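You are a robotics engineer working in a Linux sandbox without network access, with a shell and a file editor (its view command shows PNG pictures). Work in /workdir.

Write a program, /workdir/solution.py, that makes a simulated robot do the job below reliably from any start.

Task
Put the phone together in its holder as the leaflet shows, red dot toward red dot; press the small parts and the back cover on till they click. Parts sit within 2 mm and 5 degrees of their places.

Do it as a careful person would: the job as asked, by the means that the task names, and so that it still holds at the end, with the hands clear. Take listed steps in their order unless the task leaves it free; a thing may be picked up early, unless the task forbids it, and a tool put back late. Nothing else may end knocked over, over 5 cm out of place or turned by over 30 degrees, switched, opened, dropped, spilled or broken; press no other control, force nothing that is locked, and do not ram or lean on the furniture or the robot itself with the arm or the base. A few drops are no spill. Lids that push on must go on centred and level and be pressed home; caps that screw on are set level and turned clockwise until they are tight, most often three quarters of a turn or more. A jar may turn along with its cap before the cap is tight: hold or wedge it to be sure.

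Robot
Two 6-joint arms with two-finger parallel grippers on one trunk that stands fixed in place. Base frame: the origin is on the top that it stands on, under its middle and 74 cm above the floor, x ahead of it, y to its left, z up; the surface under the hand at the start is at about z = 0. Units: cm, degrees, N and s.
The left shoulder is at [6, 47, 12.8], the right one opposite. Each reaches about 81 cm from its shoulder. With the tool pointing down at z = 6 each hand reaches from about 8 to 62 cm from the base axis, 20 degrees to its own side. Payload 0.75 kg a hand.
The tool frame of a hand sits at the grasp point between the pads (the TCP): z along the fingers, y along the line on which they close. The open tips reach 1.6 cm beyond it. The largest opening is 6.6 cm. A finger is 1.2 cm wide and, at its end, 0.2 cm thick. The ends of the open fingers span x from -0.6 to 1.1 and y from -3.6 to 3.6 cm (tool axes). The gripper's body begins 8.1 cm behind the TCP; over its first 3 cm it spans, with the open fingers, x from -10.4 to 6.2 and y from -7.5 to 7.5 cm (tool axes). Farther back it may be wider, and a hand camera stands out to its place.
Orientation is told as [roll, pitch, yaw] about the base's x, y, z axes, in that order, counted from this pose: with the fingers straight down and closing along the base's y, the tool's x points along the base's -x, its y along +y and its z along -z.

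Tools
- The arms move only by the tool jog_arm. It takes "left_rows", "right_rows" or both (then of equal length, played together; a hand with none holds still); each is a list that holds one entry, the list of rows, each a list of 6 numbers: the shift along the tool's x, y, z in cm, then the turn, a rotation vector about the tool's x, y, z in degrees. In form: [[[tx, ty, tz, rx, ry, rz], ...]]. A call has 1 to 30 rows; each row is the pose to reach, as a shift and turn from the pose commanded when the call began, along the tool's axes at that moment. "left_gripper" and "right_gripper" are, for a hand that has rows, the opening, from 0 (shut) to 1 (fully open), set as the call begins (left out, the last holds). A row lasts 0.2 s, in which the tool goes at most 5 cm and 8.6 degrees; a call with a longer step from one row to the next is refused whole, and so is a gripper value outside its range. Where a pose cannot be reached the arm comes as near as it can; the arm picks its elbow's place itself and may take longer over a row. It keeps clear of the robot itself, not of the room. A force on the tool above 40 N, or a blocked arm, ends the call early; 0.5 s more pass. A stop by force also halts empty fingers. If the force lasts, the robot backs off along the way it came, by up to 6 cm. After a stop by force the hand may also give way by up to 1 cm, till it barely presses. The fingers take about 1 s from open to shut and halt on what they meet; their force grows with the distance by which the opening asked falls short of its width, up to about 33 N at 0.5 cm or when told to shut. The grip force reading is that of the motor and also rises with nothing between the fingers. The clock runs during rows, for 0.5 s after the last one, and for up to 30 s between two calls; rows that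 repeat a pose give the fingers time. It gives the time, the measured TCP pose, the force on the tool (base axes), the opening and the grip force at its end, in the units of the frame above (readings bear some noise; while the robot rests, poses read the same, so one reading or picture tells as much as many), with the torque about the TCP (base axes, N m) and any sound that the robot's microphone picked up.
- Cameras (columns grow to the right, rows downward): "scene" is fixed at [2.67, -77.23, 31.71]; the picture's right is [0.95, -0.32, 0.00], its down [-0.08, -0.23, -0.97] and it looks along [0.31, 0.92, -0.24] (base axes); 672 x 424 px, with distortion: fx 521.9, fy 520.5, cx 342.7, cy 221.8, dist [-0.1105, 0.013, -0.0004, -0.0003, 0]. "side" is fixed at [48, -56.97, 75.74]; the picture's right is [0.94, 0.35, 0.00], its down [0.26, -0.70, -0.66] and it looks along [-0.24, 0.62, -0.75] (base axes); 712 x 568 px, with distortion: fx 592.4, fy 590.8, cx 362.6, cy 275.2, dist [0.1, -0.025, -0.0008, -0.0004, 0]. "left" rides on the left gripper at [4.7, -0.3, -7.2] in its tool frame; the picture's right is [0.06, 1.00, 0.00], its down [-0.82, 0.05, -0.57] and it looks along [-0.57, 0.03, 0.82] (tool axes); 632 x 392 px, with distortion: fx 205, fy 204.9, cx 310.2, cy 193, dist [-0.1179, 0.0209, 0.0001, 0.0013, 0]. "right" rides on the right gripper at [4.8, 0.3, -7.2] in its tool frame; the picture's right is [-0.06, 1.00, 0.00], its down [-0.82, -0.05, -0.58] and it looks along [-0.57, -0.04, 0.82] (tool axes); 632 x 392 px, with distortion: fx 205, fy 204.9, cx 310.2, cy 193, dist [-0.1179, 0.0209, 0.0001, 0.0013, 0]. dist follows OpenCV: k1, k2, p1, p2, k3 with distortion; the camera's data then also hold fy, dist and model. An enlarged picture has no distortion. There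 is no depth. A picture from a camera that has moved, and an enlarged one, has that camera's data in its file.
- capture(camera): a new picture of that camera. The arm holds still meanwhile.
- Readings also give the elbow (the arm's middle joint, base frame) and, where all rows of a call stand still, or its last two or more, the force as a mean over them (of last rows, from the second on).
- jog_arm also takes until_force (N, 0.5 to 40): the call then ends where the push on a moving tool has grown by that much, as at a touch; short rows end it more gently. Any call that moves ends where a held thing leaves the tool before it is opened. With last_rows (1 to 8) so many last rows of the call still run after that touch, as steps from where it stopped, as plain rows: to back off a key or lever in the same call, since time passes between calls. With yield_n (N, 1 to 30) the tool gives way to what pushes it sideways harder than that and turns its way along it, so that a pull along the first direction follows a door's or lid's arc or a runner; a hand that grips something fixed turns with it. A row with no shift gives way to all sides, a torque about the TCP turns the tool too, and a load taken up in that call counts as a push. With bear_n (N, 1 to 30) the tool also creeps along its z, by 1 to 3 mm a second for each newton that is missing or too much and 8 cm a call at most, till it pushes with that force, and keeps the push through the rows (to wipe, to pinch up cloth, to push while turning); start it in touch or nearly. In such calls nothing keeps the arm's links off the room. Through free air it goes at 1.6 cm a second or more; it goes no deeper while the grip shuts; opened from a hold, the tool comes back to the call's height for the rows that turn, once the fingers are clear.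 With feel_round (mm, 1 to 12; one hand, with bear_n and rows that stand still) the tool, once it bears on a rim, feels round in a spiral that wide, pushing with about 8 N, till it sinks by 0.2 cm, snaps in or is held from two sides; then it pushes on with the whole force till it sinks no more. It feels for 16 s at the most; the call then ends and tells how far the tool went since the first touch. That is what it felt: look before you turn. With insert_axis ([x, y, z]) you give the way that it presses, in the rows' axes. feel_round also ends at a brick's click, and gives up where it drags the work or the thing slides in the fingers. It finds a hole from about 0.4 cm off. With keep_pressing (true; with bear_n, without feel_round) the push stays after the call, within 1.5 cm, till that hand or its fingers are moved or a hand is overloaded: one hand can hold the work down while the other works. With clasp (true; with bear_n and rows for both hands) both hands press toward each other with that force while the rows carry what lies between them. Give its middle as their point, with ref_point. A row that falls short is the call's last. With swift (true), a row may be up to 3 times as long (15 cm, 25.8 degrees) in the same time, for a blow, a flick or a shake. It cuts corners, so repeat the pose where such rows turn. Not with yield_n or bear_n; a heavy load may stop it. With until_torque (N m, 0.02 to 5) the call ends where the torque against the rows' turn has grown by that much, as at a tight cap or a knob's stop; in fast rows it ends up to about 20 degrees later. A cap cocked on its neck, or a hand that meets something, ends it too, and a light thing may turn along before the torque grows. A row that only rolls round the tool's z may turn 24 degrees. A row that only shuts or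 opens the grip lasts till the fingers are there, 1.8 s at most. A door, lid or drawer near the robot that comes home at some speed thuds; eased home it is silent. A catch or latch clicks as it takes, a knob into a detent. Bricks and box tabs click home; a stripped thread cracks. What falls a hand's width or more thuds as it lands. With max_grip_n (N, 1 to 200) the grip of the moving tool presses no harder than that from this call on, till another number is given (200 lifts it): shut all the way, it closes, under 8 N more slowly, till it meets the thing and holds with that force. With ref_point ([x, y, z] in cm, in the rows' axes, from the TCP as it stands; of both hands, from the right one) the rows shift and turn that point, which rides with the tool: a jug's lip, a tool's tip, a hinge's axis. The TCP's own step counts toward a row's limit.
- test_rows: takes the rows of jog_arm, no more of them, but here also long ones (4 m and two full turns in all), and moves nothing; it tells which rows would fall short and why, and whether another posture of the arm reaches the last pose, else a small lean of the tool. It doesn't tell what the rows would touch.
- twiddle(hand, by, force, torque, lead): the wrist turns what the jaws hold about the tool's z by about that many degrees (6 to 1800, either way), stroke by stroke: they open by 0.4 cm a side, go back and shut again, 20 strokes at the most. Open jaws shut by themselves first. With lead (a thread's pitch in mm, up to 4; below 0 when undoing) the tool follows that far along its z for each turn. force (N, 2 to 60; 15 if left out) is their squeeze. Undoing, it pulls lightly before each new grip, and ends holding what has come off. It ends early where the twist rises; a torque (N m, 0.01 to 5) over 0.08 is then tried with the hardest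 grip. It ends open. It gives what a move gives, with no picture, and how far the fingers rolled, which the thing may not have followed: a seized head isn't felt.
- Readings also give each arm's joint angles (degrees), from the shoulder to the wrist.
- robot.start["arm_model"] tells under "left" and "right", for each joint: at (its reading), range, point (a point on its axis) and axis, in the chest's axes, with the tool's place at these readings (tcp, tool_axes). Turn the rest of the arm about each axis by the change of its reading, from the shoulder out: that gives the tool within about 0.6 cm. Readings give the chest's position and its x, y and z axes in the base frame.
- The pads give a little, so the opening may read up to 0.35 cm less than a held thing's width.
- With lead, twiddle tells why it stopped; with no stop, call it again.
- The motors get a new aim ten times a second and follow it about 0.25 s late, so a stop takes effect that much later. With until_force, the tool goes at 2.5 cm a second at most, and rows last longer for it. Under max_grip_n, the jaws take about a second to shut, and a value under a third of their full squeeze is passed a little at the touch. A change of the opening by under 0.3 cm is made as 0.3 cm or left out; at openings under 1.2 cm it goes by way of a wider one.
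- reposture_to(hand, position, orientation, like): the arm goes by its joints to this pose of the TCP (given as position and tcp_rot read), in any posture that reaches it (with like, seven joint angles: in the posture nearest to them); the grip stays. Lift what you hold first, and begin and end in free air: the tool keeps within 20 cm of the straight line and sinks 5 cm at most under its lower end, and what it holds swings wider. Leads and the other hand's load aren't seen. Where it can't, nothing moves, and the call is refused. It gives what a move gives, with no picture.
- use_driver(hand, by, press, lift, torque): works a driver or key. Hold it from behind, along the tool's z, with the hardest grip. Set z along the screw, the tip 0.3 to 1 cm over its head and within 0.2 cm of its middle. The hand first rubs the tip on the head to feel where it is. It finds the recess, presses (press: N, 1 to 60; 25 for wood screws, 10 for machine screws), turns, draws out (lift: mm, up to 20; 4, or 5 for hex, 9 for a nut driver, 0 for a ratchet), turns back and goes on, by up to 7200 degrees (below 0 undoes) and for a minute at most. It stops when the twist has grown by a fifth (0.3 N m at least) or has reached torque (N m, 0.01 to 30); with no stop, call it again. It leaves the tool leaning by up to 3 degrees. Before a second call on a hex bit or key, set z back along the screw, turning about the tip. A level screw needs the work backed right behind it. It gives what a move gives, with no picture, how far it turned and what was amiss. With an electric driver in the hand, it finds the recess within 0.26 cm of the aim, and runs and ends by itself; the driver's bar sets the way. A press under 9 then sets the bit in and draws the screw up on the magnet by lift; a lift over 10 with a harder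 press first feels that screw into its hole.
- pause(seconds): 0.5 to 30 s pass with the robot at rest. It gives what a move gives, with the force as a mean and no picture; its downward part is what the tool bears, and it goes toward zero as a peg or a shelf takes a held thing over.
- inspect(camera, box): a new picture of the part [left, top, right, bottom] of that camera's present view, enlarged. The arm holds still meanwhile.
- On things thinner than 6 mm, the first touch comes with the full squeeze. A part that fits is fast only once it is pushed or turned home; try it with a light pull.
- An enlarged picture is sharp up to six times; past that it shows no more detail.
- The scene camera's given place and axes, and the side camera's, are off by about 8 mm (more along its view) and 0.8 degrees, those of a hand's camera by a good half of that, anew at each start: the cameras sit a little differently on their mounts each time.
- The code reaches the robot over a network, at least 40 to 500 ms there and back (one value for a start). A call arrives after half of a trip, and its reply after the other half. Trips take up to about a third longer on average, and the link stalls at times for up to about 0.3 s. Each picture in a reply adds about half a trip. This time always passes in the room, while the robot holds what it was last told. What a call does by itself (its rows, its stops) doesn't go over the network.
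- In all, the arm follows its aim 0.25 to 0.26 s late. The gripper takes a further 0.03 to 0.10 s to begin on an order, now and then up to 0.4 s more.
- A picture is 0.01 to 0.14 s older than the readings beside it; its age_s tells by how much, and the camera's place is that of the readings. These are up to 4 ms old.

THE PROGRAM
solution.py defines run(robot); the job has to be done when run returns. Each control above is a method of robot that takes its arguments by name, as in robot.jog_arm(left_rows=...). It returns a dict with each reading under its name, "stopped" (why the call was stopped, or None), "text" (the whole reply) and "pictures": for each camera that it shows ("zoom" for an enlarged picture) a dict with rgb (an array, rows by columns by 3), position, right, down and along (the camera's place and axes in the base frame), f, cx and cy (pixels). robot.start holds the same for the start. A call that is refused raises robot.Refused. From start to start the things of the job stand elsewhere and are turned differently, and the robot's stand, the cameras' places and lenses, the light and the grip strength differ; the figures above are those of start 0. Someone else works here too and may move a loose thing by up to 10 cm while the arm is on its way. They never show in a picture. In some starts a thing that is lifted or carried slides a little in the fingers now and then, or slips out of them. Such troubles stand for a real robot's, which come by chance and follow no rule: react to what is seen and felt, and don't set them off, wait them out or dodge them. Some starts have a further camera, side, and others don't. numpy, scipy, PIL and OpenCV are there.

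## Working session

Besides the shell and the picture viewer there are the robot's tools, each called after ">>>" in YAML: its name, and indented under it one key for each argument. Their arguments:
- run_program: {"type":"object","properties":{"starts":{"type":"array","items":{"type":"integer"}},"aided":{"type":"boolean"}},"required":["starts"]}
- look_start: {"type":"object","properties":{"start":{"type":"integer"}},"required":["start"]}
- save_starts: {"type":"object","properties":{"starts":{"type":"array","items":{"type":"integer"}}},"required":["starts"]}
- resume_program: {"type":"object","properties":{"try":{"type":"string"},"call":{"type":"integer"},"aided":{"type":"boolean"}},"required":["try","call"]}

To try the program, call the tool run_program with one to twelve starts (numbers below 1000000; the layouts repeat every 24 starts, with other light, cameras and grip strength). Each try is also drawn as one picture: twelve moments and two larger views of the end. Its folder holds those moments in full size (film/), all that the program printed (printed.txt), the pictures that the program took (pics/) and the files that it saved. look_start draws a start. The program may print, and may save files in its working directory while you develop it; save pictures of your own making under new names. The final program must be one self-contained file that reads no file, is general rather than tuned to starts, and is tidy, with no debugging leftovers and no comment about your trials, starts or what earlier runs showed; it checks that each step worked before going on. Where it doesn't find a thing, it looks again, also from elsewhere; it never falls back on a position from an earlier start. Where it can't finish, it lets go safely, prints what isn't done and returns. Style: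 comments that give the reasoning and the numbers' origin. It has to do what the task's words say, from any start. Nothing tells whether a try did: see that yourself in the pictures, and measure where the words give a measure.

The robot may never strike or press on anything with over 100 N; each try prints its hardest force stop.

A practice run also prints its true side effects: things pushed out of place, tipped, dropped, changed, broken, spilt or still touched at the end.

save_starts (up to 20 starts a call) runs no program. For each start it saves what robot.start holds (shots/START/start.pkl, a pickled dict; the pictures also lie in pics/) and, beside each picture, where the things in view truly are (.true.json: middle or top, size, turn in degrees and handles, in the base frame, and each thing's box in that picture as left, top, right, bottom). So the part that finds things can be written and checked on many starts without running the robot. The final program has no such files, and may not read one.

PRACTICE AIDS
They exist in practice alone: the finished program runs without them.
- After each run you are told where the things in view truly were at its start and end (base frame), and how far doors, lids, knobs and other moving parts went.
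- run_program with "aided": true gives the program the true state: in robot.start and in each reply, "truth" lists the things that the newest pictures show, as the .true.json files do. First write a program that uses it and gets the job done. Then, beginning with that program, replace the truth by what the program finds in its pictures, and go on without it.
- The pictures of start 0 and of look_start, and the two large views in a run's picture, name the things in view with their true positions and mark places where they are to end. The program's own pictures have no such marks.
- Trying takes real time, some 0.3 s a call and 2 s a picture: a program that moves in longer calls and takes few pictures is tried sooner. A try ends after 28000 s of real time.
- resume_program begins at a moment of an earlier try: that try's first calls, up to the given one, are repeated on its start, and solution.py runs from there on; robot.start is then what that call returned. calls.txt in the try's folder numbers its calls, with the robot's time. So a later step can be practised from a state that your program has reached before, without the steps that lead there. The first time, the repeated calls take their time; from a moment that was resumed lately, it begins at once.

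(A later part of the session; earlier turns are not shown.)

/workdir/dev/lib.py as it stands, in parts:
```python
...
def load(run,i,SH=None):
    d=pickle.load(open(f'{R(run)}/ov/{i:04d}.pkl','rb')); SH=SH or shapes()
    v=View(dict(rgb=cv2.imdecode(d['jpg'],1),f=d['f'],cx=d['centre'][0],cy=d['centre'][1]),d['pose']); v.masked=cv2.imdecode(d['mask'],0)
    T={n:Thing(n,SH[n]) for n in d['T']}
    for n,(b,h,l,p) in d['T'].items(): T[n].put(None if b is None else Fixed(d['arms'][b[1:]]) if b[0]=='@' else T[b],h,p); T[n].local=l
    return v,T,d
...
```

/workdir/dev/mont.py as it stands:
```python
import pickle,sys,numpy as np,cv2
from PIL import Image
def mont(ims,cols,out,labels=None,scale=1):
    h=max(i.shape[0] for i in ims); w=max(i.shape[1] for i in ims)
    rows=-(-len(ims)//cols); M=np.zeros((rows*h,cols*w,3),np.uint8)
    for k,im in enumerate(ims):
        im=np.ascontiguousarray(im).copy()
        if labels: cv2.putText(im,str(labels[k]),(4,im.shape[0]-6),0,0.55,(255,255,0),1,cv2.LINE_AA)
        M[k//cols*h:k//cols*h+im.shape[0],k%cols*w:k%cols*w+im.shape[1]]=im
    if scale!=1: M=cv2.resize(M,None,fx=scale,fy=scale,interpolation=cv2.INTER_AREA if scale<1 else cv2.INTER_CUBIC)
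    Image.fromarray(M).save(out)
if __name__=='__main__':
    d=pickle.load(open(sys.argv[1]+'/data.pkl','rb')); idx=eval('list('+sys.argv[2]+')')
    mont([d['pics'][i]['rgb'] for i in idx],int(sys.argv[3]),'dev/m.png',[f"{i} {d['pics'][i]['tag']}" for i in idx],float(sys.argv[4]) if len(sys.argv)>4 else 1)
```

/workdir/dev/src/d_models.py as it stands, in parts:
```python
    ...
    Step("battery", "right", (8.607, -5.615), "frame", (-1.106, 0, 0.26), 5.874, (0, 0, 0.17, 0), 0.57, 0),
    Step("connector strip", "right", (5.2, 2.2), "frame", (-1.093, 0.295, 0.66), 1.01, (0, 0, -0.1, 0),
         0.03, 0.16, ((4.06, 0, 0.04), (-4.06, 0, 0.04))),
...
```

```bash
cd /workdir; cat dev/src/f_job.py; cat dev/hooks.py dev/mk3.py dev/r1.py dev/lib.py dev/ov.py dev/z.py dev/lg.sh
```

```text
# ---------------------------------------------------------------- the job

TRANSIT = 6.0  # height of the fingertips on the way: well over the holder with all on it
OWN = np.eye(4)
# How far a thing may be from where it is expected (cm and degrees, in its own frame).
LYING = [0.04, 0.04, 0.001, 0.01, 0.01, 0.7]
HELD = [0.1, 0.04, 0.03, 0.5, 1.5, 1.0]
LET_GO = [0.1, 0.1, 0.06, 2, 2, 3]
HOME = [0.04, 0.04, 0.02, 0.3, 0.3, 1.5]


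class Job:
    def __init__(self, robot):
        self.link = Link(robot)
        self.arms = {side: Arm(self.link, side) for side in BOARDS}
        self.holder = Thing("holder", HOLDER)
        self.things = {"holder": self.holder}
        for side, size in BOARDS.items():
            self.things[side] = Thing(side, board(*size))
        for step in STEPS:
            self.things[step.name] = Thing(step.name, SHAPES[step.name], self.things[step.board],
                                           pose(*step.slot, PEDESTAL), LYING)

    def on(self, site):
        return [thing for thing in self.things.values() if thing.site is site]

    # ---- looking

    def survey(self, arm, site):
        """Finds a board or the holder from high above."""
        holder = site is self.holder
        size, height, side = ((15.3, 7.7), PAD, 0) if holder else (BOARDS[site.name], 0.4, arm.sign)
        for x, y in ((24, 3), (16, 0), (32, 6)) if holder else ((24, 24), (15, 24), (32, 30), (22, 38)):
            arm.travel(pose(x, y * arm.sign, 26 if holder else 30))
            view, old = arm.picture(), site.home
            rough = likeliest_place(view, *size, height, side)[1]
            found = []
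            for flip in range(0, 360, 90 if abs(size[0] - size[1]) < 2 else 180):
                site.put(None, rough @ pose(yaw=flip))
                loose = {site: ([1.5, 1.5, 1.5, 4, 4, 4], inv(site.pose) @ view.pose)}
                fit([view], [site], loose, (2, 1.4, 0.8, 0.5))
                share = fit([view], self.on(site), loose, (0.7, 0.5, 0.3))
                # The holder's ends differ by the red dot alone.
                dot = view.colours(view.project(apply(site.local, [[[8.7, 0, 0.87]]])))[0, 0] @ RED
                found.append((dot if holder else share, share, site.local))
            _, share, seen = max(found, key=lambda candidate: candidate[0])
            site.put(None, old)
            if share > 0.5:
                if old is None or not holder:
                    # What tilts the site in the picture is the hand's own error.
                    hand = pose(*arm.pose[:3, 3])
                    upright = twist([0, 0, 0, *np.degrees(np.cross(seen[:3, 2], [0, 0, 1]))])
                    level = hand @ upright @ inv(hand) @ seen
                    site.home = pose(*level[:2, 3], 0, yaw_of(level))
                site.local = seen
                arm.correct([view], site)
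                return
        raise Trouble(f"the {site.name} {'was' if holder else 'board was'} not found")

    def locate(self, arm, site):
        """Measures the hand's pose from the whole picture, after a long move."""
        view, found = arm.picture().without(self.on(arm)), []
        loose = {site: ([1, 1, 0.5, 1.5, 1.5, 1.5], inv(site.home) @ arm.pose)}
        for x, y in ((0, 0), (1, 0), (-1, 0), (0, 1), (0, -1)):
            site.local = pose(x, y) @ site.home
            found.append((fit([view], self.on(site), loose, (1, 0.7, 0.5, 0.35, 0.2, 0.1)), site.local))
            if found[-1][0] > 0.75:
                break
        share, seen = max(found, key=lambda candidate: candidate[0])
        site.local = seen if share > 0.45 else site.home
        arm.correct([view], site)
        return share > 0.45

    def look(self, arm, site, at, doubt=0.3):
        """Measures the hand's pose finely from a thing and what is round it; these may have moved too."""
        view = arm.picture(at.corners(max(1.2, 3.5 - at.shape.half.max())))
        for part in self.on(arm):
            self.measure([view], part, HELD, (0.12, 0.07, 0.04, 0.03))
        view, things = view.without(self.on(arm)), self.on(site)
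        loose = {site: (doubt * np.array([1, 1, 0.7, 1.5, 1.5, 2]), inv(site.home) @ arm.pose)}
        fit([view], things, loose, doubt * np.array([1.5, 1, 0.6]))
        loose.update({thing: (thing.play, OWN) for thing in things if thing.play})
        if fit([view], things, loose, (0.1, 0.06, 0.04, 0.03)) < 0.3:
            site.local = site.home
            raise Trouble(f"the {arm.side} hand lost sight of the {site.name}")
        arm.correct([view], site)
        return view

    def measure(self, views, thing, play, reaches=(0.3, 0.2, 0.1, 0.06, 0.03, 0.03)):
        """Measures a thing's pose in views whose own poses are known; returns how well it fits."""
        others = [other for other in self.on(thing.site) if other is not thing]
        return fit(views, [thing], {thing: (play, OWN)}, reaches, others)

    # ---- moving

    def rise(self, arm):
        if arm.pose[2, 3] < TRANSIT - 1:
            arm.travel(pose(z=TRANSIT - arm.pose[2, 3]) @ arm.pose, 1.5)

    def park(self, arm):
        self.rise(arm)
        arm.travel(pose(28, 42 * arm.sign, 22), 4)

    def approach(self, arm, site, goal, opening=None):
        """Brings the hand over goal at the height for transit."""
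        for other in self.arms.values():
            if other is not arm and other.pose[1, 3] * other.sign < 38:
                self.park(other)
        self.rise(arm)
        over = pose(z=TRANSIT - goal[2, 3]) @ goal
        arm.recall(site, over)
        arm.travel(over, opening=opening)
        arm.aim(arm.command)

    def hand_on(self, arm, step, spot, yaw, beside):
        """The hand's pose in a part's frame, leaning as far as the reach to its seat calls for.

        The lowest corner of leaning fingers is what touches, so that comes to the spot, or beside
        it by this much toward the low side.
        """
        seat = self.things[step.seat].pose @ pose(*step.place)
        arm.recall(self.holder, seat)
        upright = min((pose(*spot, yaw + flip) for flip in (0, 180)), key=lambda T: abs(arm.wound(seat @ T)))
        lean = arm.lean_for(pose(z=1) @ seat @ upright, [0, 1, 0], EASY_STRETCH)
        low = -np.sign(lean[2, 0]) * min(1, tilt_of(lean) / 5)
        hand = upright @ pose(low * beside) @ lean @ pose(-0.5 * low)
        return pose(z=spot[2] - apply(hand, [[0.5, 0, 0], [-0.5, 0, 0]])[:, 2].min()) @ hand

    def grip_for(self, arm, step):
        return self.hand_on(arm, step, step.grip[:3], step.grip[3], 0.15)

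    def rehearse(self, arm, step):
        """Measures the arm's error at the place of a part that will hide the holder."""
        goal = pose(z=0.8) @ self.things[step.seat].pose @ pose(*step.place) @ self.grip_for(arm, step)
        self.approach(arm, self.holder, goal, FULL_OPENING)
        if not self.locate(arm, self.holder):
            raise Trouble("holder lost")
        arm.travel(goal, 1.0)
        self.look(arm, self.holder, self.holder)

    def pick(self, arm, step):
        part = self.things[step.name]
        site, grip = part.site, self.grip_for(arm, step)
        opening = min(FULL_OPENING, step.width + 1.0)
        self.approach(arm, site, part.pose @ grip, opening)
        if not self.locate(arm, site):
            raise Trouble("board lost")
        arm.travel(pose(z=1.8) @ part.pose @ grip, 1.5)
        if self.measure([self.look(arm, site, part)], part, [0.3, 0.3, 0.001, 0.01, 0.01, 3]) < 0.5:
            raise Trouble("part lost")
        part.home = part.local
        top = part.shape.top - step.grip[2]
        arm.settle(pose(z=top + 0.5) @ part.pose @ grip, 0.1, 0.15)
        self.look(arm, site, part, 0.12)
        if opening - step.width < 0.5:
            arm.settle(pose(z=top + 0.15) @ part.pose @ grip, 0.04, 0.06, lane=0.1)
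            self.look(arm, site, part, 0.08)
            arm.settle(part.pose @ grip, 0.1, 0.04, lane=0.06)
        else:
            arm.settle(pose(z=0.1) @ part.pose @ grip, 0.1, 0.08, lane=0.15)
        self.look(arm, site, part, 0.08)
        arm.settle(part.pose @ grip, 0.06, 0.035, lane=0.1)
        arm.grip(0, max_grip_n=15)
        part.play = [0.15, 0.15, 0.01, 0.5, 0.5, 2]
        self.look(arm, site, part, 0.08)
        part.put(arm, inv(arm.pose) @ part.pose)
        arm.travel(pose(z=2.5) @ arm.pose, 0.7)
        return self.measure([arm.picture(part.corners(0.5))], part, HELD)

    def place(self, arm, step):
        part, seat, holder = self.things[step.name], self.things[step.seat], self.holder

        def hand_for(height):
            return seat.pose @ pose(*step.place) @ pose(z=height) @ inv(part.local)

        half = part.shape.half.max()
        self.approach(arm, holder, hand_for(0))
        tips = rectangle(inv(part.local), 0.5, step.width / 2)
        release = max(step.drop, step.ledge - tips[:, 2].min())
        if half > 5:
            arm.recall(holder, hand_for(release))
        else:
            if not self.locate(arm, holder):
                raise Trouble("holder lost")
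            arm.travel(hand_for(release + 1.5), 1.5)
            self.look(arm, holder, part)
        turn = min(0.7, np.degrees(0.02 / half))
        arm.travel(hand_for(release + 0.9), 1.0)
        arm.settle(hand_for(release + 0.5), 0.1, 0.15)
        self.look(arm, holder, part, 0.12)
        arm.settle(hand_for(release + 0.12), 0.06, 0.06, lane=0.1)
        self.look(arm, holder, part, 0.06)
        for _ in range(2):
            arm.settle(hand_for(release), 0.025, 0.04, turn, lane=0.03)
            self.look(arm, holder, part, 0.05)
        arm.settle(hand_for(release), 0.03, 0.06, turn, lane=0.03)
        arm.grip(min(FULL_OPENING, step.width + 0.45))
        part.put(seat, pose(z=0.08 * bool(step.presses)) @ pose(*step.place), LET_GO)
        self.look(arm, holder, part, 0.08)
        start = arm.pose
        if step.width > 6:
            arm.settle(pose(z=part.shape.top - step.grip[2] + 0.15) @ start, 0.1, 0.08, lane=0.07)
        arm.travel(pose(z=2.0) @ start, 0.7)
        arm.grip(FULL_OPENING)
        share = self.measure([self.look(arm, holder, part)], part, LET_GO)
        if not step.presses:
            part.put(seat, pose(*step.place), LYING)
        return share

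    def press(self, arm, step, spot):
        part, holder = self.things[step.name], self.holder
        hand = self.hand_on(arm, step, spot, step.grip[3], 0)
        if np.linalg.norm((arm.pose - part.pose @ hand)[:2, 3]) > 2:
            self.approach(arm, holder, part.pose @ hand, FULL_OPENING)
            self.locate(arm, holder)
        arm.travel(pose(z=1.2) @ part.pose @ hand, 1.0)
        self.look(arm, holder, part)
        goal = part.pose @ hand
        arm.grip(0, max_grip_n=15)
        arm.settle(pose(z=0.5) @ goal, 0.1, 0.15)
        arm.settle(pose(z=0.1) @ goal, 0.07, 0.08, lane=0.1)
        clicked = arm.push(np.arange(4, 34, 3))
        arm.travel(pose(z=2.0) @ goal, 0.7)
        arm.grip(FULL_OPENING)
        if clicked and spot == step.presses[-1]:
            part.home = pose(*step.place)
        self.measure([self.look(arm, holder, part)], part, LET_GO)
        if clicked and spot == step.presses[-1]:
            part.play = HOME
        return clicked

    def prepare(self):
        for arm in self.arms.values():
            arm.aim(pose(28, 42 * arm.sign, 22))
            if not arm.calibrate():
                raise Trouble(f"the {arm.side} camera does not see its fingers")
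        for side, arm in self.arms.items():
            self.survey(arm, self.things[side])
            self.survey(arm, self.holder)
            self.park(arm)


# ======== development hooks
import pickle, base64, os, sys, traceback, zlib, time
np.set_printoptions(precision=2, suppress=True, linewidth=200)
class Dev:
    lastc = '-'; calls = 0; pics = 0; log = None; job = None; seen = []; views = []
def note(*a):
    if Dev.log is None: Dev.log = open('log.txt', 'w')
    print(f'[{Dev.calls} {Dev.job.link.reading["time_s"]:.0f}s]' if Dev.job else '', *a, file=Dev.log, flush=True)
_call = Link.call
def call(self, control, **k):
    try: r = _call(self, control, **k)
    except self.robot.Refused as e: Dev.calls += 1; note('   REFUSED', control, e); raise
    Dev.calls += 1; Dev.lastc = control
    extra = [l for l in r['text'].split('\n') if not l.startswith(('left', 'right', 'chest', 'time_s'))]
    if control != 'inspect' and (extra or r.get('stopped')): note('   REPLY', control, r.get('stopped'), extra)
    return r
Link.call = call
def state(job): return {n: (None if t.base is None else t.base.name if isinstance(t.base, Thing) else '@' + t.base.side, t.home, t.local, t.play) for n, t in job.things.items()}
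def record(view, things, others, tag, arm=None):
    """Saves the picture and all poses; overlays are drawn offline."""
    os.makedirs('ov', exist_ok=True)
    pickle.dump(dict(jpg=cv2.imencode('.jpg', view.rgb.astype('u1'), [1, 96, cv2.IMWRITE_JPEG_SAMPLING_FACTOR, cv2.IMWRITE_JPEG_SAMPLING_FACTOR_444])[1], mask=cv2.imencode('.png', view.masked)[1], f=view.f, centre=view.centre, pose=view.pose,
                     T=state(Dev.job), arms={s: a.pose for s, a in Dev.job.arms.items()}, things=[t.name for t in things], others=[t.name for t in others], tag=tag, calls=Dev.calls), open(f'ov/{Dev.pics:04d}.pkl', 'wb'))
    Dev.pics += 1; return Dev.pics - 1
_fit = fit
def fit(views, things, loose, reaches, others=()):
    share = _fit(views, things, loose, reaches, others); Dev.last = (views, things, others, share); return share
def wrapm(cls, name, after):
    f = getattr(cls, name)
    def g(self, *a, **k):
        c = Dev.calls; r = f(self, *a, **k); after(self, r, Dev.calls - c, *a, **k); return r
    setattr(cls, name, g)
def off(t): return untwist(inv(t.home) @ t.local)
def after_look(job, r, n, arm, site, at, *a, **k):
    near = [t for t in job.on(site) if t.play and (t is at or t.name in ('frame', 'main board', 'charging board') and site is job.holder)]
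    note('  look', arm.side, site.name, record(r, job.on(site), [], 'look'), 'share %.2f' % Dev.last[3], 'shift', arm.shift, 'turn', untwist(arm.turn)[3:], 'z %.2f' % arm.pose[2, 3], *['| %s %.2f %s' % (t.name[:4], t.share, (off(t) * [100, 100, 100, 10, 10, 10]).round().astype(int)[[0, 1, 5]]) for t in near])
def after_locate(job, r, n, arm, site, *a, **k):
    note('  locate', arm.side, site.name, r, record(Dev.last[0][0], job.on(site), [], 'locate') if site.local is not None else '', 'share %.2f' % Dev.last[3], 'shift', arm.shift, 'turn', untwist(arm.turn)[3:])
def after_measure(job, r, n, views, thing, *a, **k):
    v, b, o, s = Dev.last
    note('  measure', thing.name, 'in', getattr(thing.base, 'name', 'hand'), record(v[-1], b, o, 'measure'), 'share %.2f' % s, 'off', off(thing), 'local', untwist(inv(thing.local))[:3] if isinstance(thing.base, Arm) else thing.local[:3, 3])
def after_settle(arm, r, n, goal, *a, **k):
    note('  settle', r, n, 'calls', np.array(a), k, 'z %.2f' % goal[2, 3], 'miss', arm.pose[:3, 3] - goal[:3, 3], untwist(inv(goal) @ arm.pose)[3:].round(1), 'F', arm.reading('contact_force')); note('        trace', ' '.join(Dev.seen)); Dev.seen.clear()
def after_grip(arm, r, n, *a, **k): note('  grip', a, k, arm.reading('opening'), arm.reading('gripper_force'))
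def after_calibrate(arm, r, n): note('  calibrate', arm.side, r, 'share %.2f' % Dev.last[3], untwist(Dev.last[1][0].local))
wrapm(Job, 'look', after_look); wrapm(Job, 'locate', after_locate); wrapm(Job, 'survey', after_locate); wrapm(Job, 'measure', after_measure); wrapm(Arm, 'calibrate', after_calibrate)
_play = Arm.play
def play(self, commands, *a, **k):
    r = _play(self, commands, *a, **k)
    if sys._getframe(1).f_code.co_name == 'push': Dev.seen.append('(%d %d %d|%.0f)' % (*(self.pose[:3, 3] - Dev.push0) * 100, self.reading('contact_force')[2]))
    return r
Arm.play = play
_push = Arm.push
def push(self, *a, **k):
    Dev.push0 = self.pose[:3, 3]; r = _push(self, *a, **k); note('     push', r, 'from', Dev.push0, *Dev.seen); Dev.seen.clear(); return r
Arm.push = push
_miss = Arm.miss
def miss(self, goal):
    m = _miss(self, goal)
    if sys._getframe(1).f_code.co_name == 'settle': Dev.seen.append('%s(%d %d %d)' % (Dev.lastc[0], *(-m[:3] * 100)))
    return m
Arm.miss = miss
wrapm(Arm, 'settle', after_settle); wrapm(Arm, 'grip', after_grip)
def checkpoint(job, tag):
    A = {s: {k: getattr(a, k) for k in ('mount', 'shift', 'turn', 'errors', 'command')} for s, a in job.arms.items()}
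    st = Dev.start
    start = {k: v for k, v in st.items() if k not in ('pictures', 'truth')}; start['pictures'] = {s: {k: (v if k != 'rgb' else np.zeros(v.shape[:2] + (0,))) for k, v in st['pictures'][s].items()} for s in job.arms}
    pickle.dump(dict(A=A, T=state(job), start=start, calls=Dev.calls, done=getattr(job, 'done', None)), open(f'cp_{Dev.calls}.pkl', 'wb')); note('== checkpoint', Dev.calls, tag, 'cpu %.0f' % time.process_time())
def begin(robot):
    if RESUME is None:
        Dev.start = robot.start; Dev.job = Job(robot); return Dev.job
    c = pickle.loads(zlib.decompress(base64.b64decode(RESUME)))
    class R:
        start = start0 = c['start']; Refused = robot.Refused
        def __getattr__(s, k): return getattr(robot, k)
    Dev.start = c['start']; job = Dev.job = Job(R()); Dev.calls = c['calls']
    job.link.reading = robot.start if 'left_position' in robot.start else None
    if job.link.reading is None: job.link.call('pause', seconds=0.5)
    for s, a in job.arms.items(): a.__dict__.update(c['A'][s])
    if c.get('done') is not None: job.done = c['done']
    for n, (b, h, l, p) in c['T'].items(): job.things[n].put(None if b is None else job.arms[b[1:]] if b[0] == '@' else job.things[b], h, p); job.things[n].local = l
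    return job
import sys,glob,base64,zlib
# usage: mk3.py main.py [checkpoint]
s=''.join(open(f).read() for f in sorted(glob.glob('/workdir/dev/src/*.py')))
if len(sys.argv)>1:
    s+=open('/workdir/dev/hooks.py').read()
    s+='RESUME = %r\n'%(base64.b64encode(zlib.compress(open(sys.argv[2],'rb').read())).decode() if len(sys.argv)>2 else None)
    s+=open('/workdir/dev/'+sys.argv[1]).read()
compile(s,'s','exec'); open('/workdir/solution.py','w').write(s)
def run(robot):
    job=begin(robot)
    if RESUME is None: job.prepare()
    todo=[s for s in STEPS[:LAST] if getattr(job.things[s.name].site,'name','')!='holder']
    try:
      for step in todo:
        a=job.arms[step.board]
        if job.things[step.name].base is not a:
            checkpoint(job,'pick '+step.name)
            if step.width>6: job.rehearse(a,step)
            note('picked',job.pick(a,step))
        checkpoint(job,'place '+step.name); note('placed',job.place(a,step))
        for spot in step.presses: checkpoint(job,'press '+step.name); note('pressed',job.press(a,step,spot))
    finally: checkpoint(job,'end')
LAST=11
import glob,pickle,json,os
exec(''.join(open(f).read() for f in sorted(glob.glob('/workdir/dev/src/*.py'))))
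np.set_printoptions(legacy="1.25",precision=3,suppress=True,linewidth=200)
from PIL import Image
def R(n): return glob.glob(f'/workdir/runs/{n:03d}*' if isinstance(n,int) else '/workdir/runs/%03d*'%int(n) if '_' not in n else '/workdir/runs/%03d_start%s'%(int(n.split('_')[0]),n.split('_')[1]))[0]
def cp(n,c): return pickle.load(open(f'{R(n)}/cp_{c}.pkl','rb'))
def pic(f):
    j=json.load(open(f[:-4]+'.json')); j['rgb']=np.array(Image.open(f)); return j
def zooms(n): return sorted(glob.glob(R(n)+'/pics/*zoom.png'),key=lambda f:int(os.path.basename(f).split('_')[0]))
class Fixed:
    def __init__(s,T): s.pose=T
def shapes(): return dict(SHAPES,holder=HOLDER,**{s:board(*z) for s,z in BOARDS.items()})
def load(run,i,SH=None):
    d=pickle.load(open(f'{R(run)}/ov/{i:04d}.pkl','rb')); SH=SH or shapes()
    v=View(dict(rgb=cv2.imdecode(d['jpg'],1),f=d['f'],cx=d['centre'][0],cy=d['centre'][1]),d['pose']); v.masked=cv2.imdecode(d['mask'],0)
    T={n:Thing(n,SH[n]) for n in d['T']}
    for n,(b,h,l,p) in d['T'].items(): T[n].put(None if b is None else Fixed(d['arms'][b[1:]]) if b[0]=='@' else T[b],h,p); T[n].local=l
    return v,T,d
def overlay(v,things,others=(),tag='',r=12):
    im=np.clip(v.rgb,0,255).astype('u1').copy()
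    p,o,off,st,pull,pixel=v.match(things,others,.03)
    for q,f in zip(v.project(p),(abs(off)<2.5*np.hypot(pixel/3,.01))&(st>GRAIN)): cv2.circle(im,(int(q[0]*16),int(q[1]*16)),r,(0,255,0) if f else (255,0,255),-1,cv2.LINE_AA,4)
    cv2.putText(im,tag,(4,im.shape[0]-6),0,.5,(255,255,0),1,cv2.LINE_AA); return im
import sys
from lib import *
from mont import mont
ims=[]
for i in eval('list(['+sys.argv[2]+'])'):
    v,T,d=load(sys.argv[1],abs(i)); ims.append(overlay(v,[T[n] for n in d['things']],[T[n] for n in d['others']],f"{i} c{d['calls']} {d['tag']}") if i>=0 else v.rgb.astype('u1'))
mont(ims,int(sys.argv[3]) if len(sys.argv)>3 else 2,'/workdir/dev/m.png',None,float(sys.argv[4]) if len(sys.argv)>4 else 1)
import sys
from lib import *
from mont import mont
# z.py run "calls" cols scale : raw zoom pictures by index
fs=zooms(sys.argv[1])
if len(sys.argv)==2: print([os.path.basename(f) for f in fs]); sys.exit()
ims=[np.array(Image.open(fs[i])) for i in eval('list(['+sys.argv[2]+'])')]
mont(ims,int(sys.argv[3]),'/workdir/dev/m.png',None,float(sys.argv[4]))
#!/bin/bash
# lg.sh run pattern
grep -E "${2:-settle|checkpoint|REPLY|picked|placed|pressed|push}" /workdir/runs/$1*/log.txt -h | sed -e 's/ F \[.*//' -e 's/calls.*z /z /' -e "s/\['heard', 'pictures'\]//"
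```

```bash
cd /workdir; sed -n '/checkpoint 908/,$p' runs/057_start0/log.txt | cut -c1-260; ls runs/057_start0 runs/057_start0/film; tail -45 runs/057_start0/calls.txt | cut -c1-200
```

```text
[908 1502s] == checkpoint 908 pick connector strip cpu 2
[913 1509s]   locate right right True 21 share 1.00 shift [ 0.12 -0.22 -0.18] turn [-1.25 -0.77  1.13]
[916 1513s]   look right right 22 share 1.00 shift [ 0.13 -0.17 -0.21] turn [-1.25 -0.69  1.19] z 3.32 | conn 1.00 [ 0 -1 -1]
[916 1513s]   measure connector strip in right 23 share 1.00 off [ 0.   -0.01 -0.   -0.   -0.   -0.11] local [5.2  2.19 1.4 ]
[919 1516s]   settle True 3 calls [0.1  0.15] {} z 2.06 miss [ 0.05 -0.05  0.02] [-0.1  0.1  0.1] F [0.5, 0.3, 0.2]
[919 1516s]         trace i(7 7 126) r(15 12 25) r(11 2 3) r(5 -5 2)
[921 1517s]   look right right 24 share 1.00 shift [ 0.1  -0.16 -0.19] turn [-1.24 -0.67  1.19] z 2.09 | conn 1.00 [ 0  0 -1]
[929 1539s]   settle True 8 calls [0.1  0.08] {'lane': 0.15} z 1.52 miss [ 0.05 -0.01  0.05] [ 0.3  0.3 -0. ] F [0.1, -1.2, 1.3]
[929 1539s]         trace i(-1 -6 57) p(-2 -6 58) r(-9 -6 18) p(-9 -8 14) p(-10 -11 11) r(-5 -4 14) p(-5 -4 12) p(-4 -5 11) r(4 -1 5)
[931 1540s]   look right right 25 share 1.00 shift [ 0.1  -0.17 -0.18] turn [-1.24 -0.66  1.19] z 1.56 | conn 1.00 [ 0  0 -1]
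[938 1559s]   settle True 7 calls [0.06 0.04] {'lane': 0.1} z 1.42 miss [ 0.01 -0.   -0.  ] [ 0.3  0.3 -0. ] F [-0.7, -1.4, 1.3]
[938 1559s]         trace i(2 -3 13) p(0 -3 10) p(-2 -3 7) p(-4 -3 5) p(-9 -4 3) r(5 -1 3) p(6 -1 2) r(1 0 0)
[939 1561s]   grip (0,) {'max_grip_n': 15} 0.87 19.2
[941 1562s]   look right right 26 share 0.82 shift [ 0.14 -0.18 -0.2 ] turn [-1.25 -0.68  1.21] z 1.36 | conn 0.81 [-4  0 -4]
[944 1565s]   measure connector strip in hand 27 share 0.81 off [-0.01 -0.    0.01  0.03  0.41  0.03] local [-0.28 -0.02 -0.06]
[944 1565s] picked 0.8120805369127517
[944 1565s] == checkpoint 944 place connector strip cpu 2
[946 1571s]    REPLY jog_arm stopped in row 15 (right hand): the held thing left the tool; the commanded pose is now the measured one ['stopped in row 15 (right hand): the held thing left the tool; the commanded pose is now the measured one']
[946 1571s] == checkpoint 946 end cpu 2
runs/057_start0:
calls.txt
cp_803.pkl
cp_841.pkl
cp_908.pkl
cp_944.pkl
cp_946.pkl
film
film.png
log.txt
ov
pics
printed.txt
solution.py

runs/057_start0/film:
00_847s.png
01_895s.png
02_942s.png
03_992s.png
04_1048s.png
05_1105s.png
06_1229s.png
07_1294s.png
08_1363s.png
09_1438s.png
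10_1514s.png
11_1572s.png
902 1495.7 s jog_arm
903 1496.8 s pause
904 1497.1 s inspect
905 1499.3 s jog_arm
906 1500.7 s jog_arm
907 1501.9 s pause
908 1502.1 s inspect
909 1503.6 s jog_arm
910 1507.3 s jog_arm
911 1508.2 s reposture_to
912 1509.4 s pause
913 1509.7 s inspect
914 1511.5 s jog_arm
915 1512.8 s pause
916 1513.0 s inspect
917 1514.1 s reposture_to
918 1515.0 s reposture_to
919 1515.9 s reposture_to
920 1517.1 s pause
921 1517.3 s inspect
922 1521.1 s pause
923 1522.0 s reposture_to
924 1525.7 s pause
925 1529.5 s pause
926 1530.4 s reposture_to
927 1534.1 s pause
928 1537.8 s pause
929 1538.8 s reposture_to
930 1540.0 s pause
931 1540.2 s inspect
932 1544.0 s pause
933 1547.7 s pause
934 1551.4 s pause
935 1554.4 s pause
936 1555.4 s reposture_to
937 1557.7 s pause
938 1558.6 s reposture_to
939 1560.6 s jog_arm
940 1561.8 s pause
941 1562.0 s inspect
942 1564.2 s jog_arm
943 1565.4 s pause
944 1565.6 s inspect
945 1567.2 s jog_arm
946 1571.4 s jog_arm
```

```bash
cd /workdir/dev; python3 ov.py 057 "-22,-25,-26,-27" 2 1.2
```

```text
(no output)
```

View /workdir/dev/m.png

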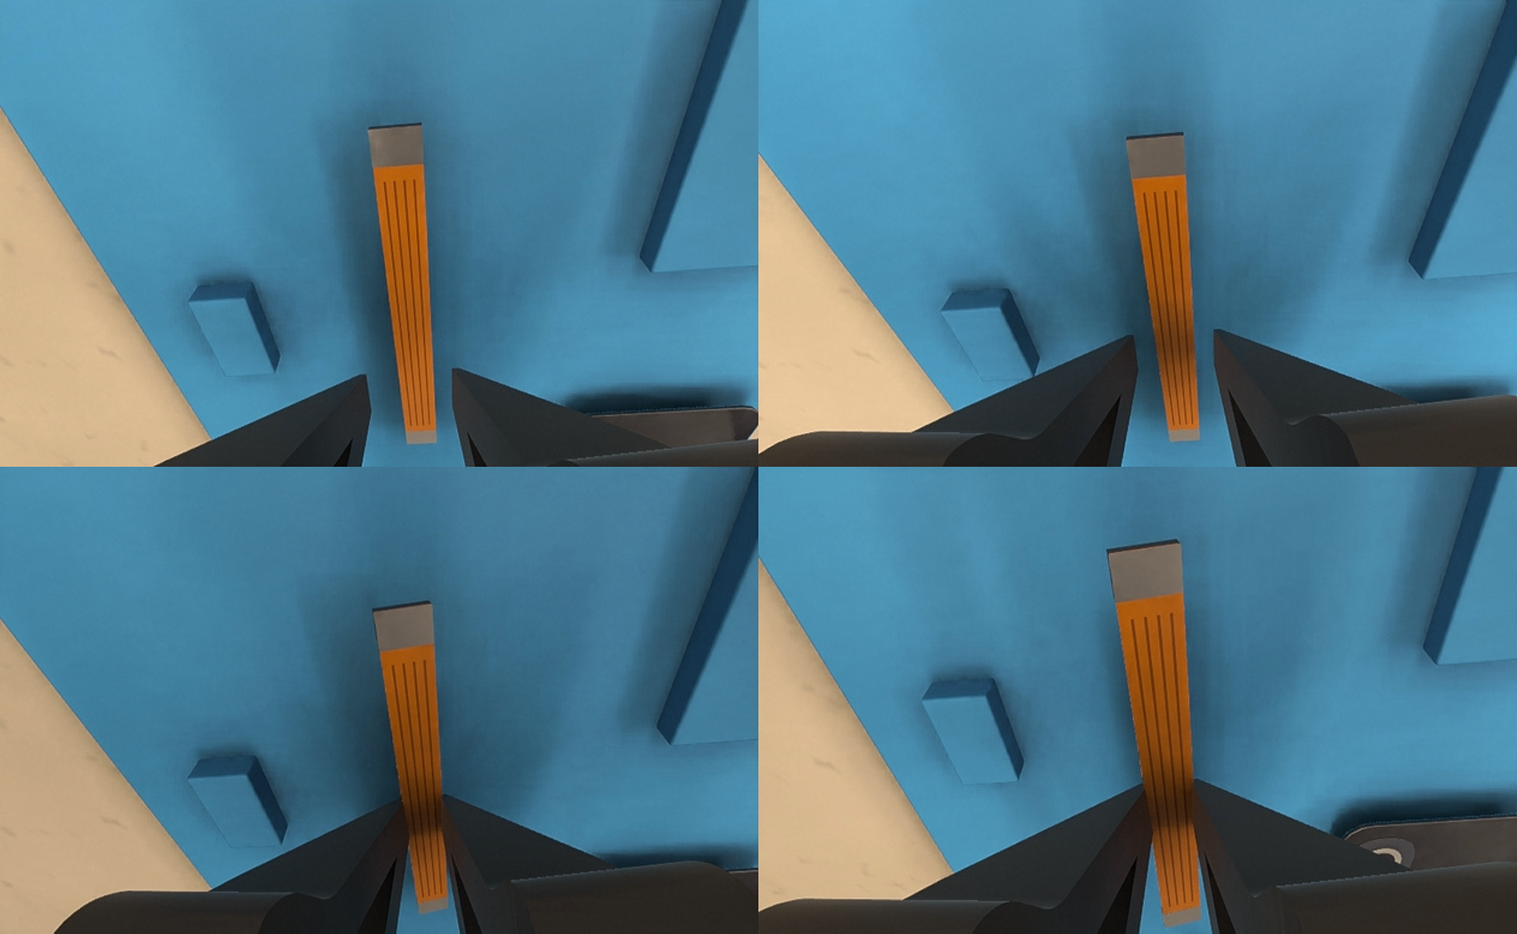

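View /workdir/runs/057_start0/film.png

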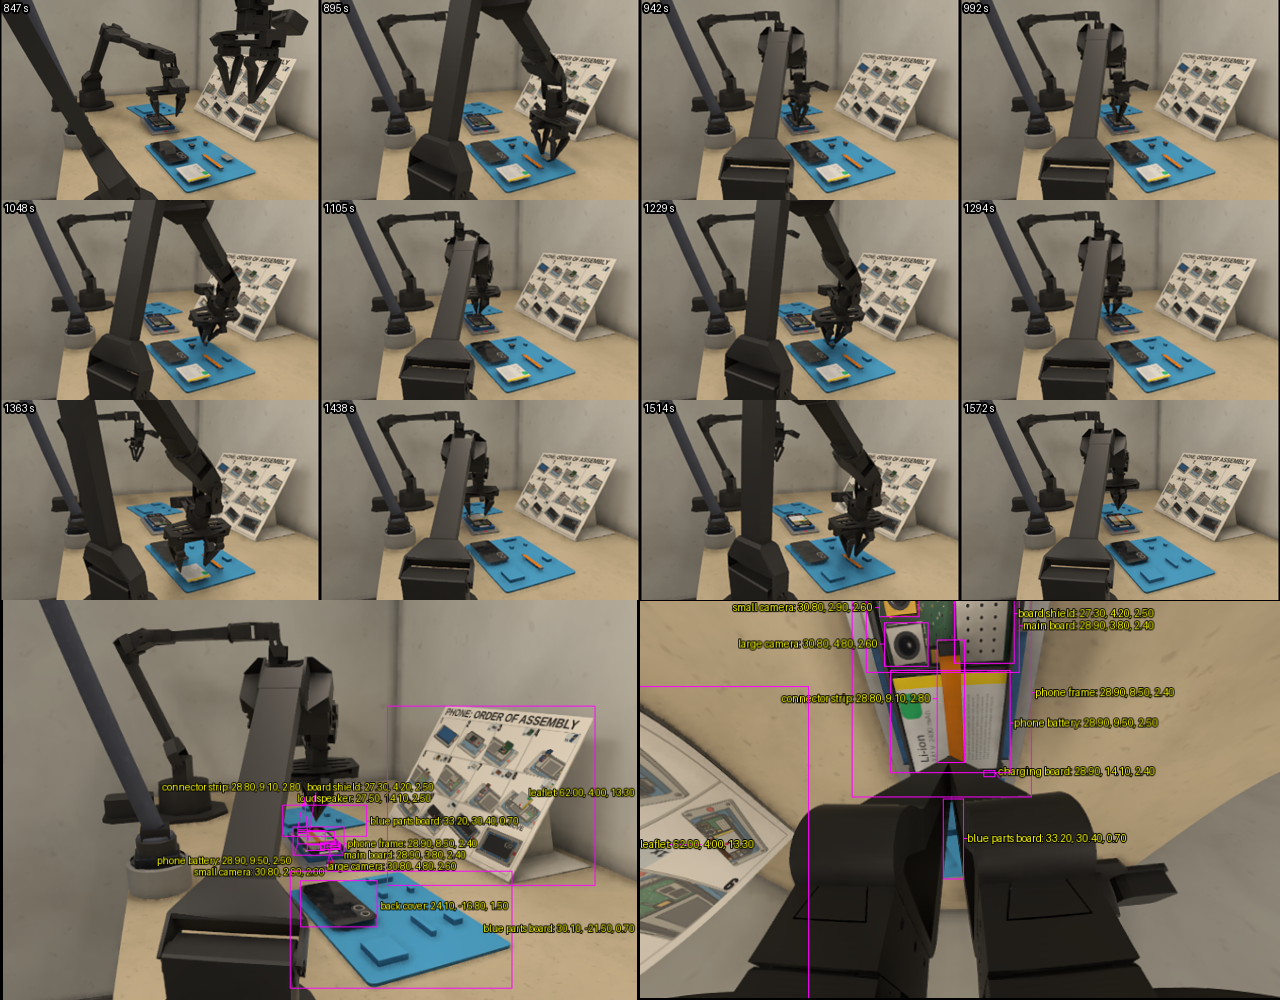

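```bash
cd /workdir; python3 - <<'E'
import json,glob
seen={}
for f in glob.glob('shots/0/pics/*.true.json'):
    j=json.load(open(f))
    for t in (j if isinstance(j,list) else j.get('things',j)):
        seen[t['name']+str(t.get('middle'))]={k:v for k,v in t.items() if k!='box'}
for v in seen.values(): print(v)
E
cat dev/mont.py
```

```text
{'name': 'phone frame', 'centre': [28.1, 29.3, 1.8], 'size': [14.0, 6.4, 0.8], 'yaw': -79.0, 'tilt': 0, 'foot_top_z': [1.4, 2.3]}
{'name': 'main board', 'centre': [36.6, 37.7, 1.5], 'size': [4.3, 5.9, 0.3], 'yaw': -79.0, 'tilt': 0, 'foot_top_z': [1.4, 1.7]}
{'name': 'charging board', 'centre': [33.8, -10.2, 1.6], 'size': [2.1, 5.9, 0.4], 'yaw': -84.0, 'tilt': 0, 'foot_top_z': [1.4, 1.8]}
{'name': 'phone battery', 'centre': [25.6, -30.5, 1.6], 'size': [6.5, 5.9, 0.4], 'yaw': -84.0, 'tilt': 0, 'foot_top_z': [1.4, 1.8]}
{'name': 'large camera', 'centre': [38.1, 30.3, 1.6], 'size': [1.6, 1.6, 0.4], 'yaw': -79.0, 'tilt': 0, 'foot_top_z': [1.4, 1.8]}
{'name': 'small camera', 'centre': [39.1, 24.8, 1.6], 'size': [1.3, 1.3, 0.4], 'yaw': -79.0, 'tilt': 0, 'foot_top_z': [1.4, 1.8]}
{'name': 'loudspeaker', 'centre': [32.0, -15.8, 1.6], 'size': [1.6, 1.5, 0.4], 'yaw': -84.0, 'tilt': 0, 'foot_top_z': [1.4, 1.8]}
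{'name': 'vibration motor', 'centre': [36.8, -15.3, 1.6], 'size': [1.6, 1.0, 0.3], 'yaw': -84.0, 'tilt': 0, 'foot_top_z': [1.4, 1.7]}
{'name': 'board shield', 'centre': [37.8, -25.9, 1.4], 'size': [3.2, 2.2, 0.3], 'yaw': -84.0, 'tilt': 0, 'foot_top_z': [1.3, 1.5]}
{'name': 'connector strip', 'centre': [33.0, -26.3, 1.3], 'size': [8.7, 1.0, 0.3], 'yaw': -84.0, 'tilt': 0, 'foot_top_z': [1.2, 1.5]}
{'name': 'back cover', 'centre': [24.2, -16.8, 1.5], 'size': [14.0, 6.4, 0.3], 'yaw': -84.0, 'tilt': 0, 'foot_top_z': [1.3, 1.6]}
{'name': 'blue parts board', 'centre': [33.2, 30.4, 0.7], 'size': [21.0, 20.0, 1.4], 'yaw': -79.0, 'tilt': 0, 'foot_top_z': [0.0, 1.4]}
{'name': 'leaflet', 'centre': [62.0, 4.0, 13.3], 'size': [42.0, 19.3, 26.5], 'yaw': -87.0, 'tilt': 0, 'foot_top_z': [0.0, 26.5]}
import pickle,sys,numpy as np,cv2
from PIL import Image
def mont(ims,cols,out,labels=None,scale=1):
    h=max(i.shape[0] for i in ims); w=max(i.shape[1] for i in ims)
    rows=-(-len(ims)//cols); M=np.zeros((rows*h,cols*w,3),np.uint8)
    for k,im in enumerate(ims):
        im=np.ascontiguousarray(im).copy()
        if labels: cv2.putText(im,str(labels[k]),(4,im.shape[0]-6),0,0.55,(255,255,0),1,cv2.LINE_AA)
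        M[k//cols*h:k//cols*h+im.shape[0],k%cols*w:k%cols*w+im.shape[1]]=im
    if scale!=1: M=cv2.resize(M,None,fx=scale,fy=scale,interpolation=cv2.INTER_AREA if scale<1 else cv2.INTER_CUBIC)
    Image.fromarray(M).save(out)
if __name__=='__main__':
    d=pickle.load(open(sys.argv[1]+'/data.pkl','rb')); idx=eval('list('+sys.argv[2]+')')
    mont([d['pics'][i]['rgb'] for i in idx],int(sys.argv[3]),'dev/m.png',[f"{i} {d['pics'][i]['tag']}" for i in idx],float(sys.argv[4]) if len(sys.argv)>4 else 1)
```

View /workdir/dev/leaf.png

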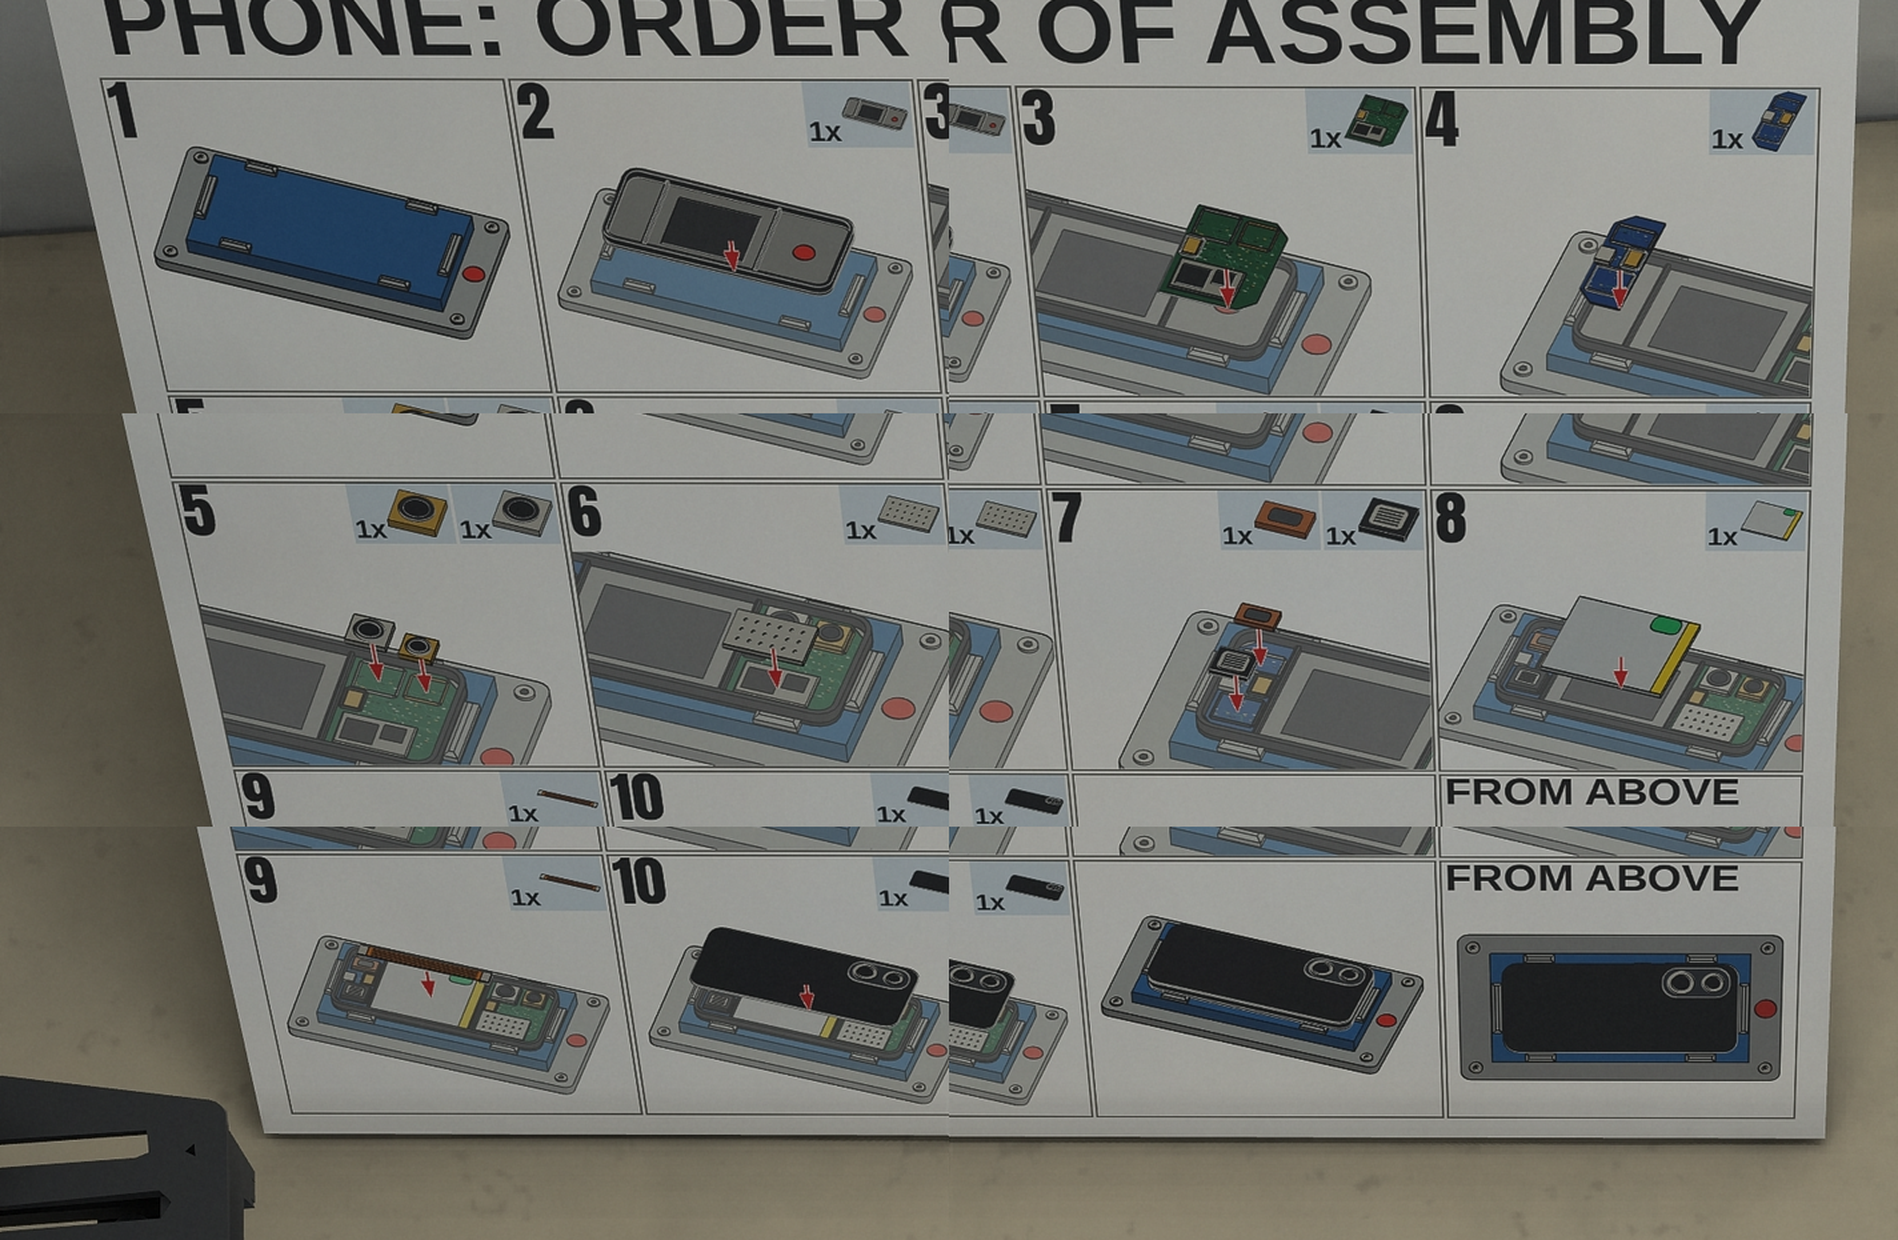

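```bash
cd /workdir/dev; sed -i 's/1.01, (0, 0, -0.1, 0),/1.01, (0, 0, -0.2, 0),/' src/d_models.py; python3 mk3.py r1.py ../runs/057_start0/cp_908.pkl
```

```text
(no output)
```

>>> resume_program:
  try: "057_start0"
  call: 908

```text
start 0: the program ran to its end; ended at 1927 s after 267 calls; force stops 0; side effects: none; picture: runs/058_start0/film.png
truly, at the start (base frame, cm): phone frame middle [28.1, 29.3, 1.8], turned -79.0 degrees; main board middle [36.6, 37.7, 1.5], turned -79.0 degrees; charging board middle [33.8, -10.2, 1.6], turned -84.0 degrees; phone battery middle [25.6, -30.5, 1.6], turned -84.0 degrees; large camera middle [38.1, 30.3, 1.6], turned -79.0 degrees; small camera middle [39.1, 24.8, 1.6], turned -79.0 degrees; loudspeaker middle [32.0, -15.8, 1.6], turned -84.0 degrees; vibration motor middle [36.8, -15.3, 1.6], turned -84.0 degrees; board shield middle [37.8, -25.9, 1.4], turned -84.0 degrees; connector strip middle [33.0, -26.3, 1.3], turned -84.0 degrees; back cover middle [24.2, -16.8, 1.5], turned -84.0 degrees; blue parts board middle [30.3, -21.4, 0.7], turned -84.0 degrees; blue parts board middle [33.2, 30.4, 0.7], turned -79.0 degrees; leaflet middle [62.0, 4.0, 13.3], turned -87.0 degrees
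truly, at the end (base frame, cm): phone frame middle [28.9, 8.5, 2.4], turned -90.0 degrees; main board middle [28.9, 3.9, 2.4], turned -90.0 degrees; charging board middle [28.9, 14.1, 2.4], turned -90.0 degrees; phone battery middle [28.9, 9.6, 2.5], turned -90.0 degrees; large camera middle [30.7, 4.8, 2.6], turned -88.0 degrees; small camera middle [30.7, 2.9, 2.6], turned -90.0 degrees; loudspeaker middle [27.5, 14.0, 2.5], turned -90.0 degrees; vibration motor middle [30.5, 14.0, 2.5], turned -90.0 degrees; board shield middle [27.3, 4.2, 2.5], turned -90.0 degrees; connector strip middle [28.7, 9.5, 2.7], turned -90.0 degrees; back cover middle [28.9, 8.5, 3.1], turned -90.0 degrees; blue parts board middle [33.2, 30.4, 0.7], turned -79.0 degrees; blue parts board middle [30.2, -21.5, 0.7], turned -85.0 degrees; leaflet middle [62.0, 4.0, 13.3], turned -87.0 degrees
```

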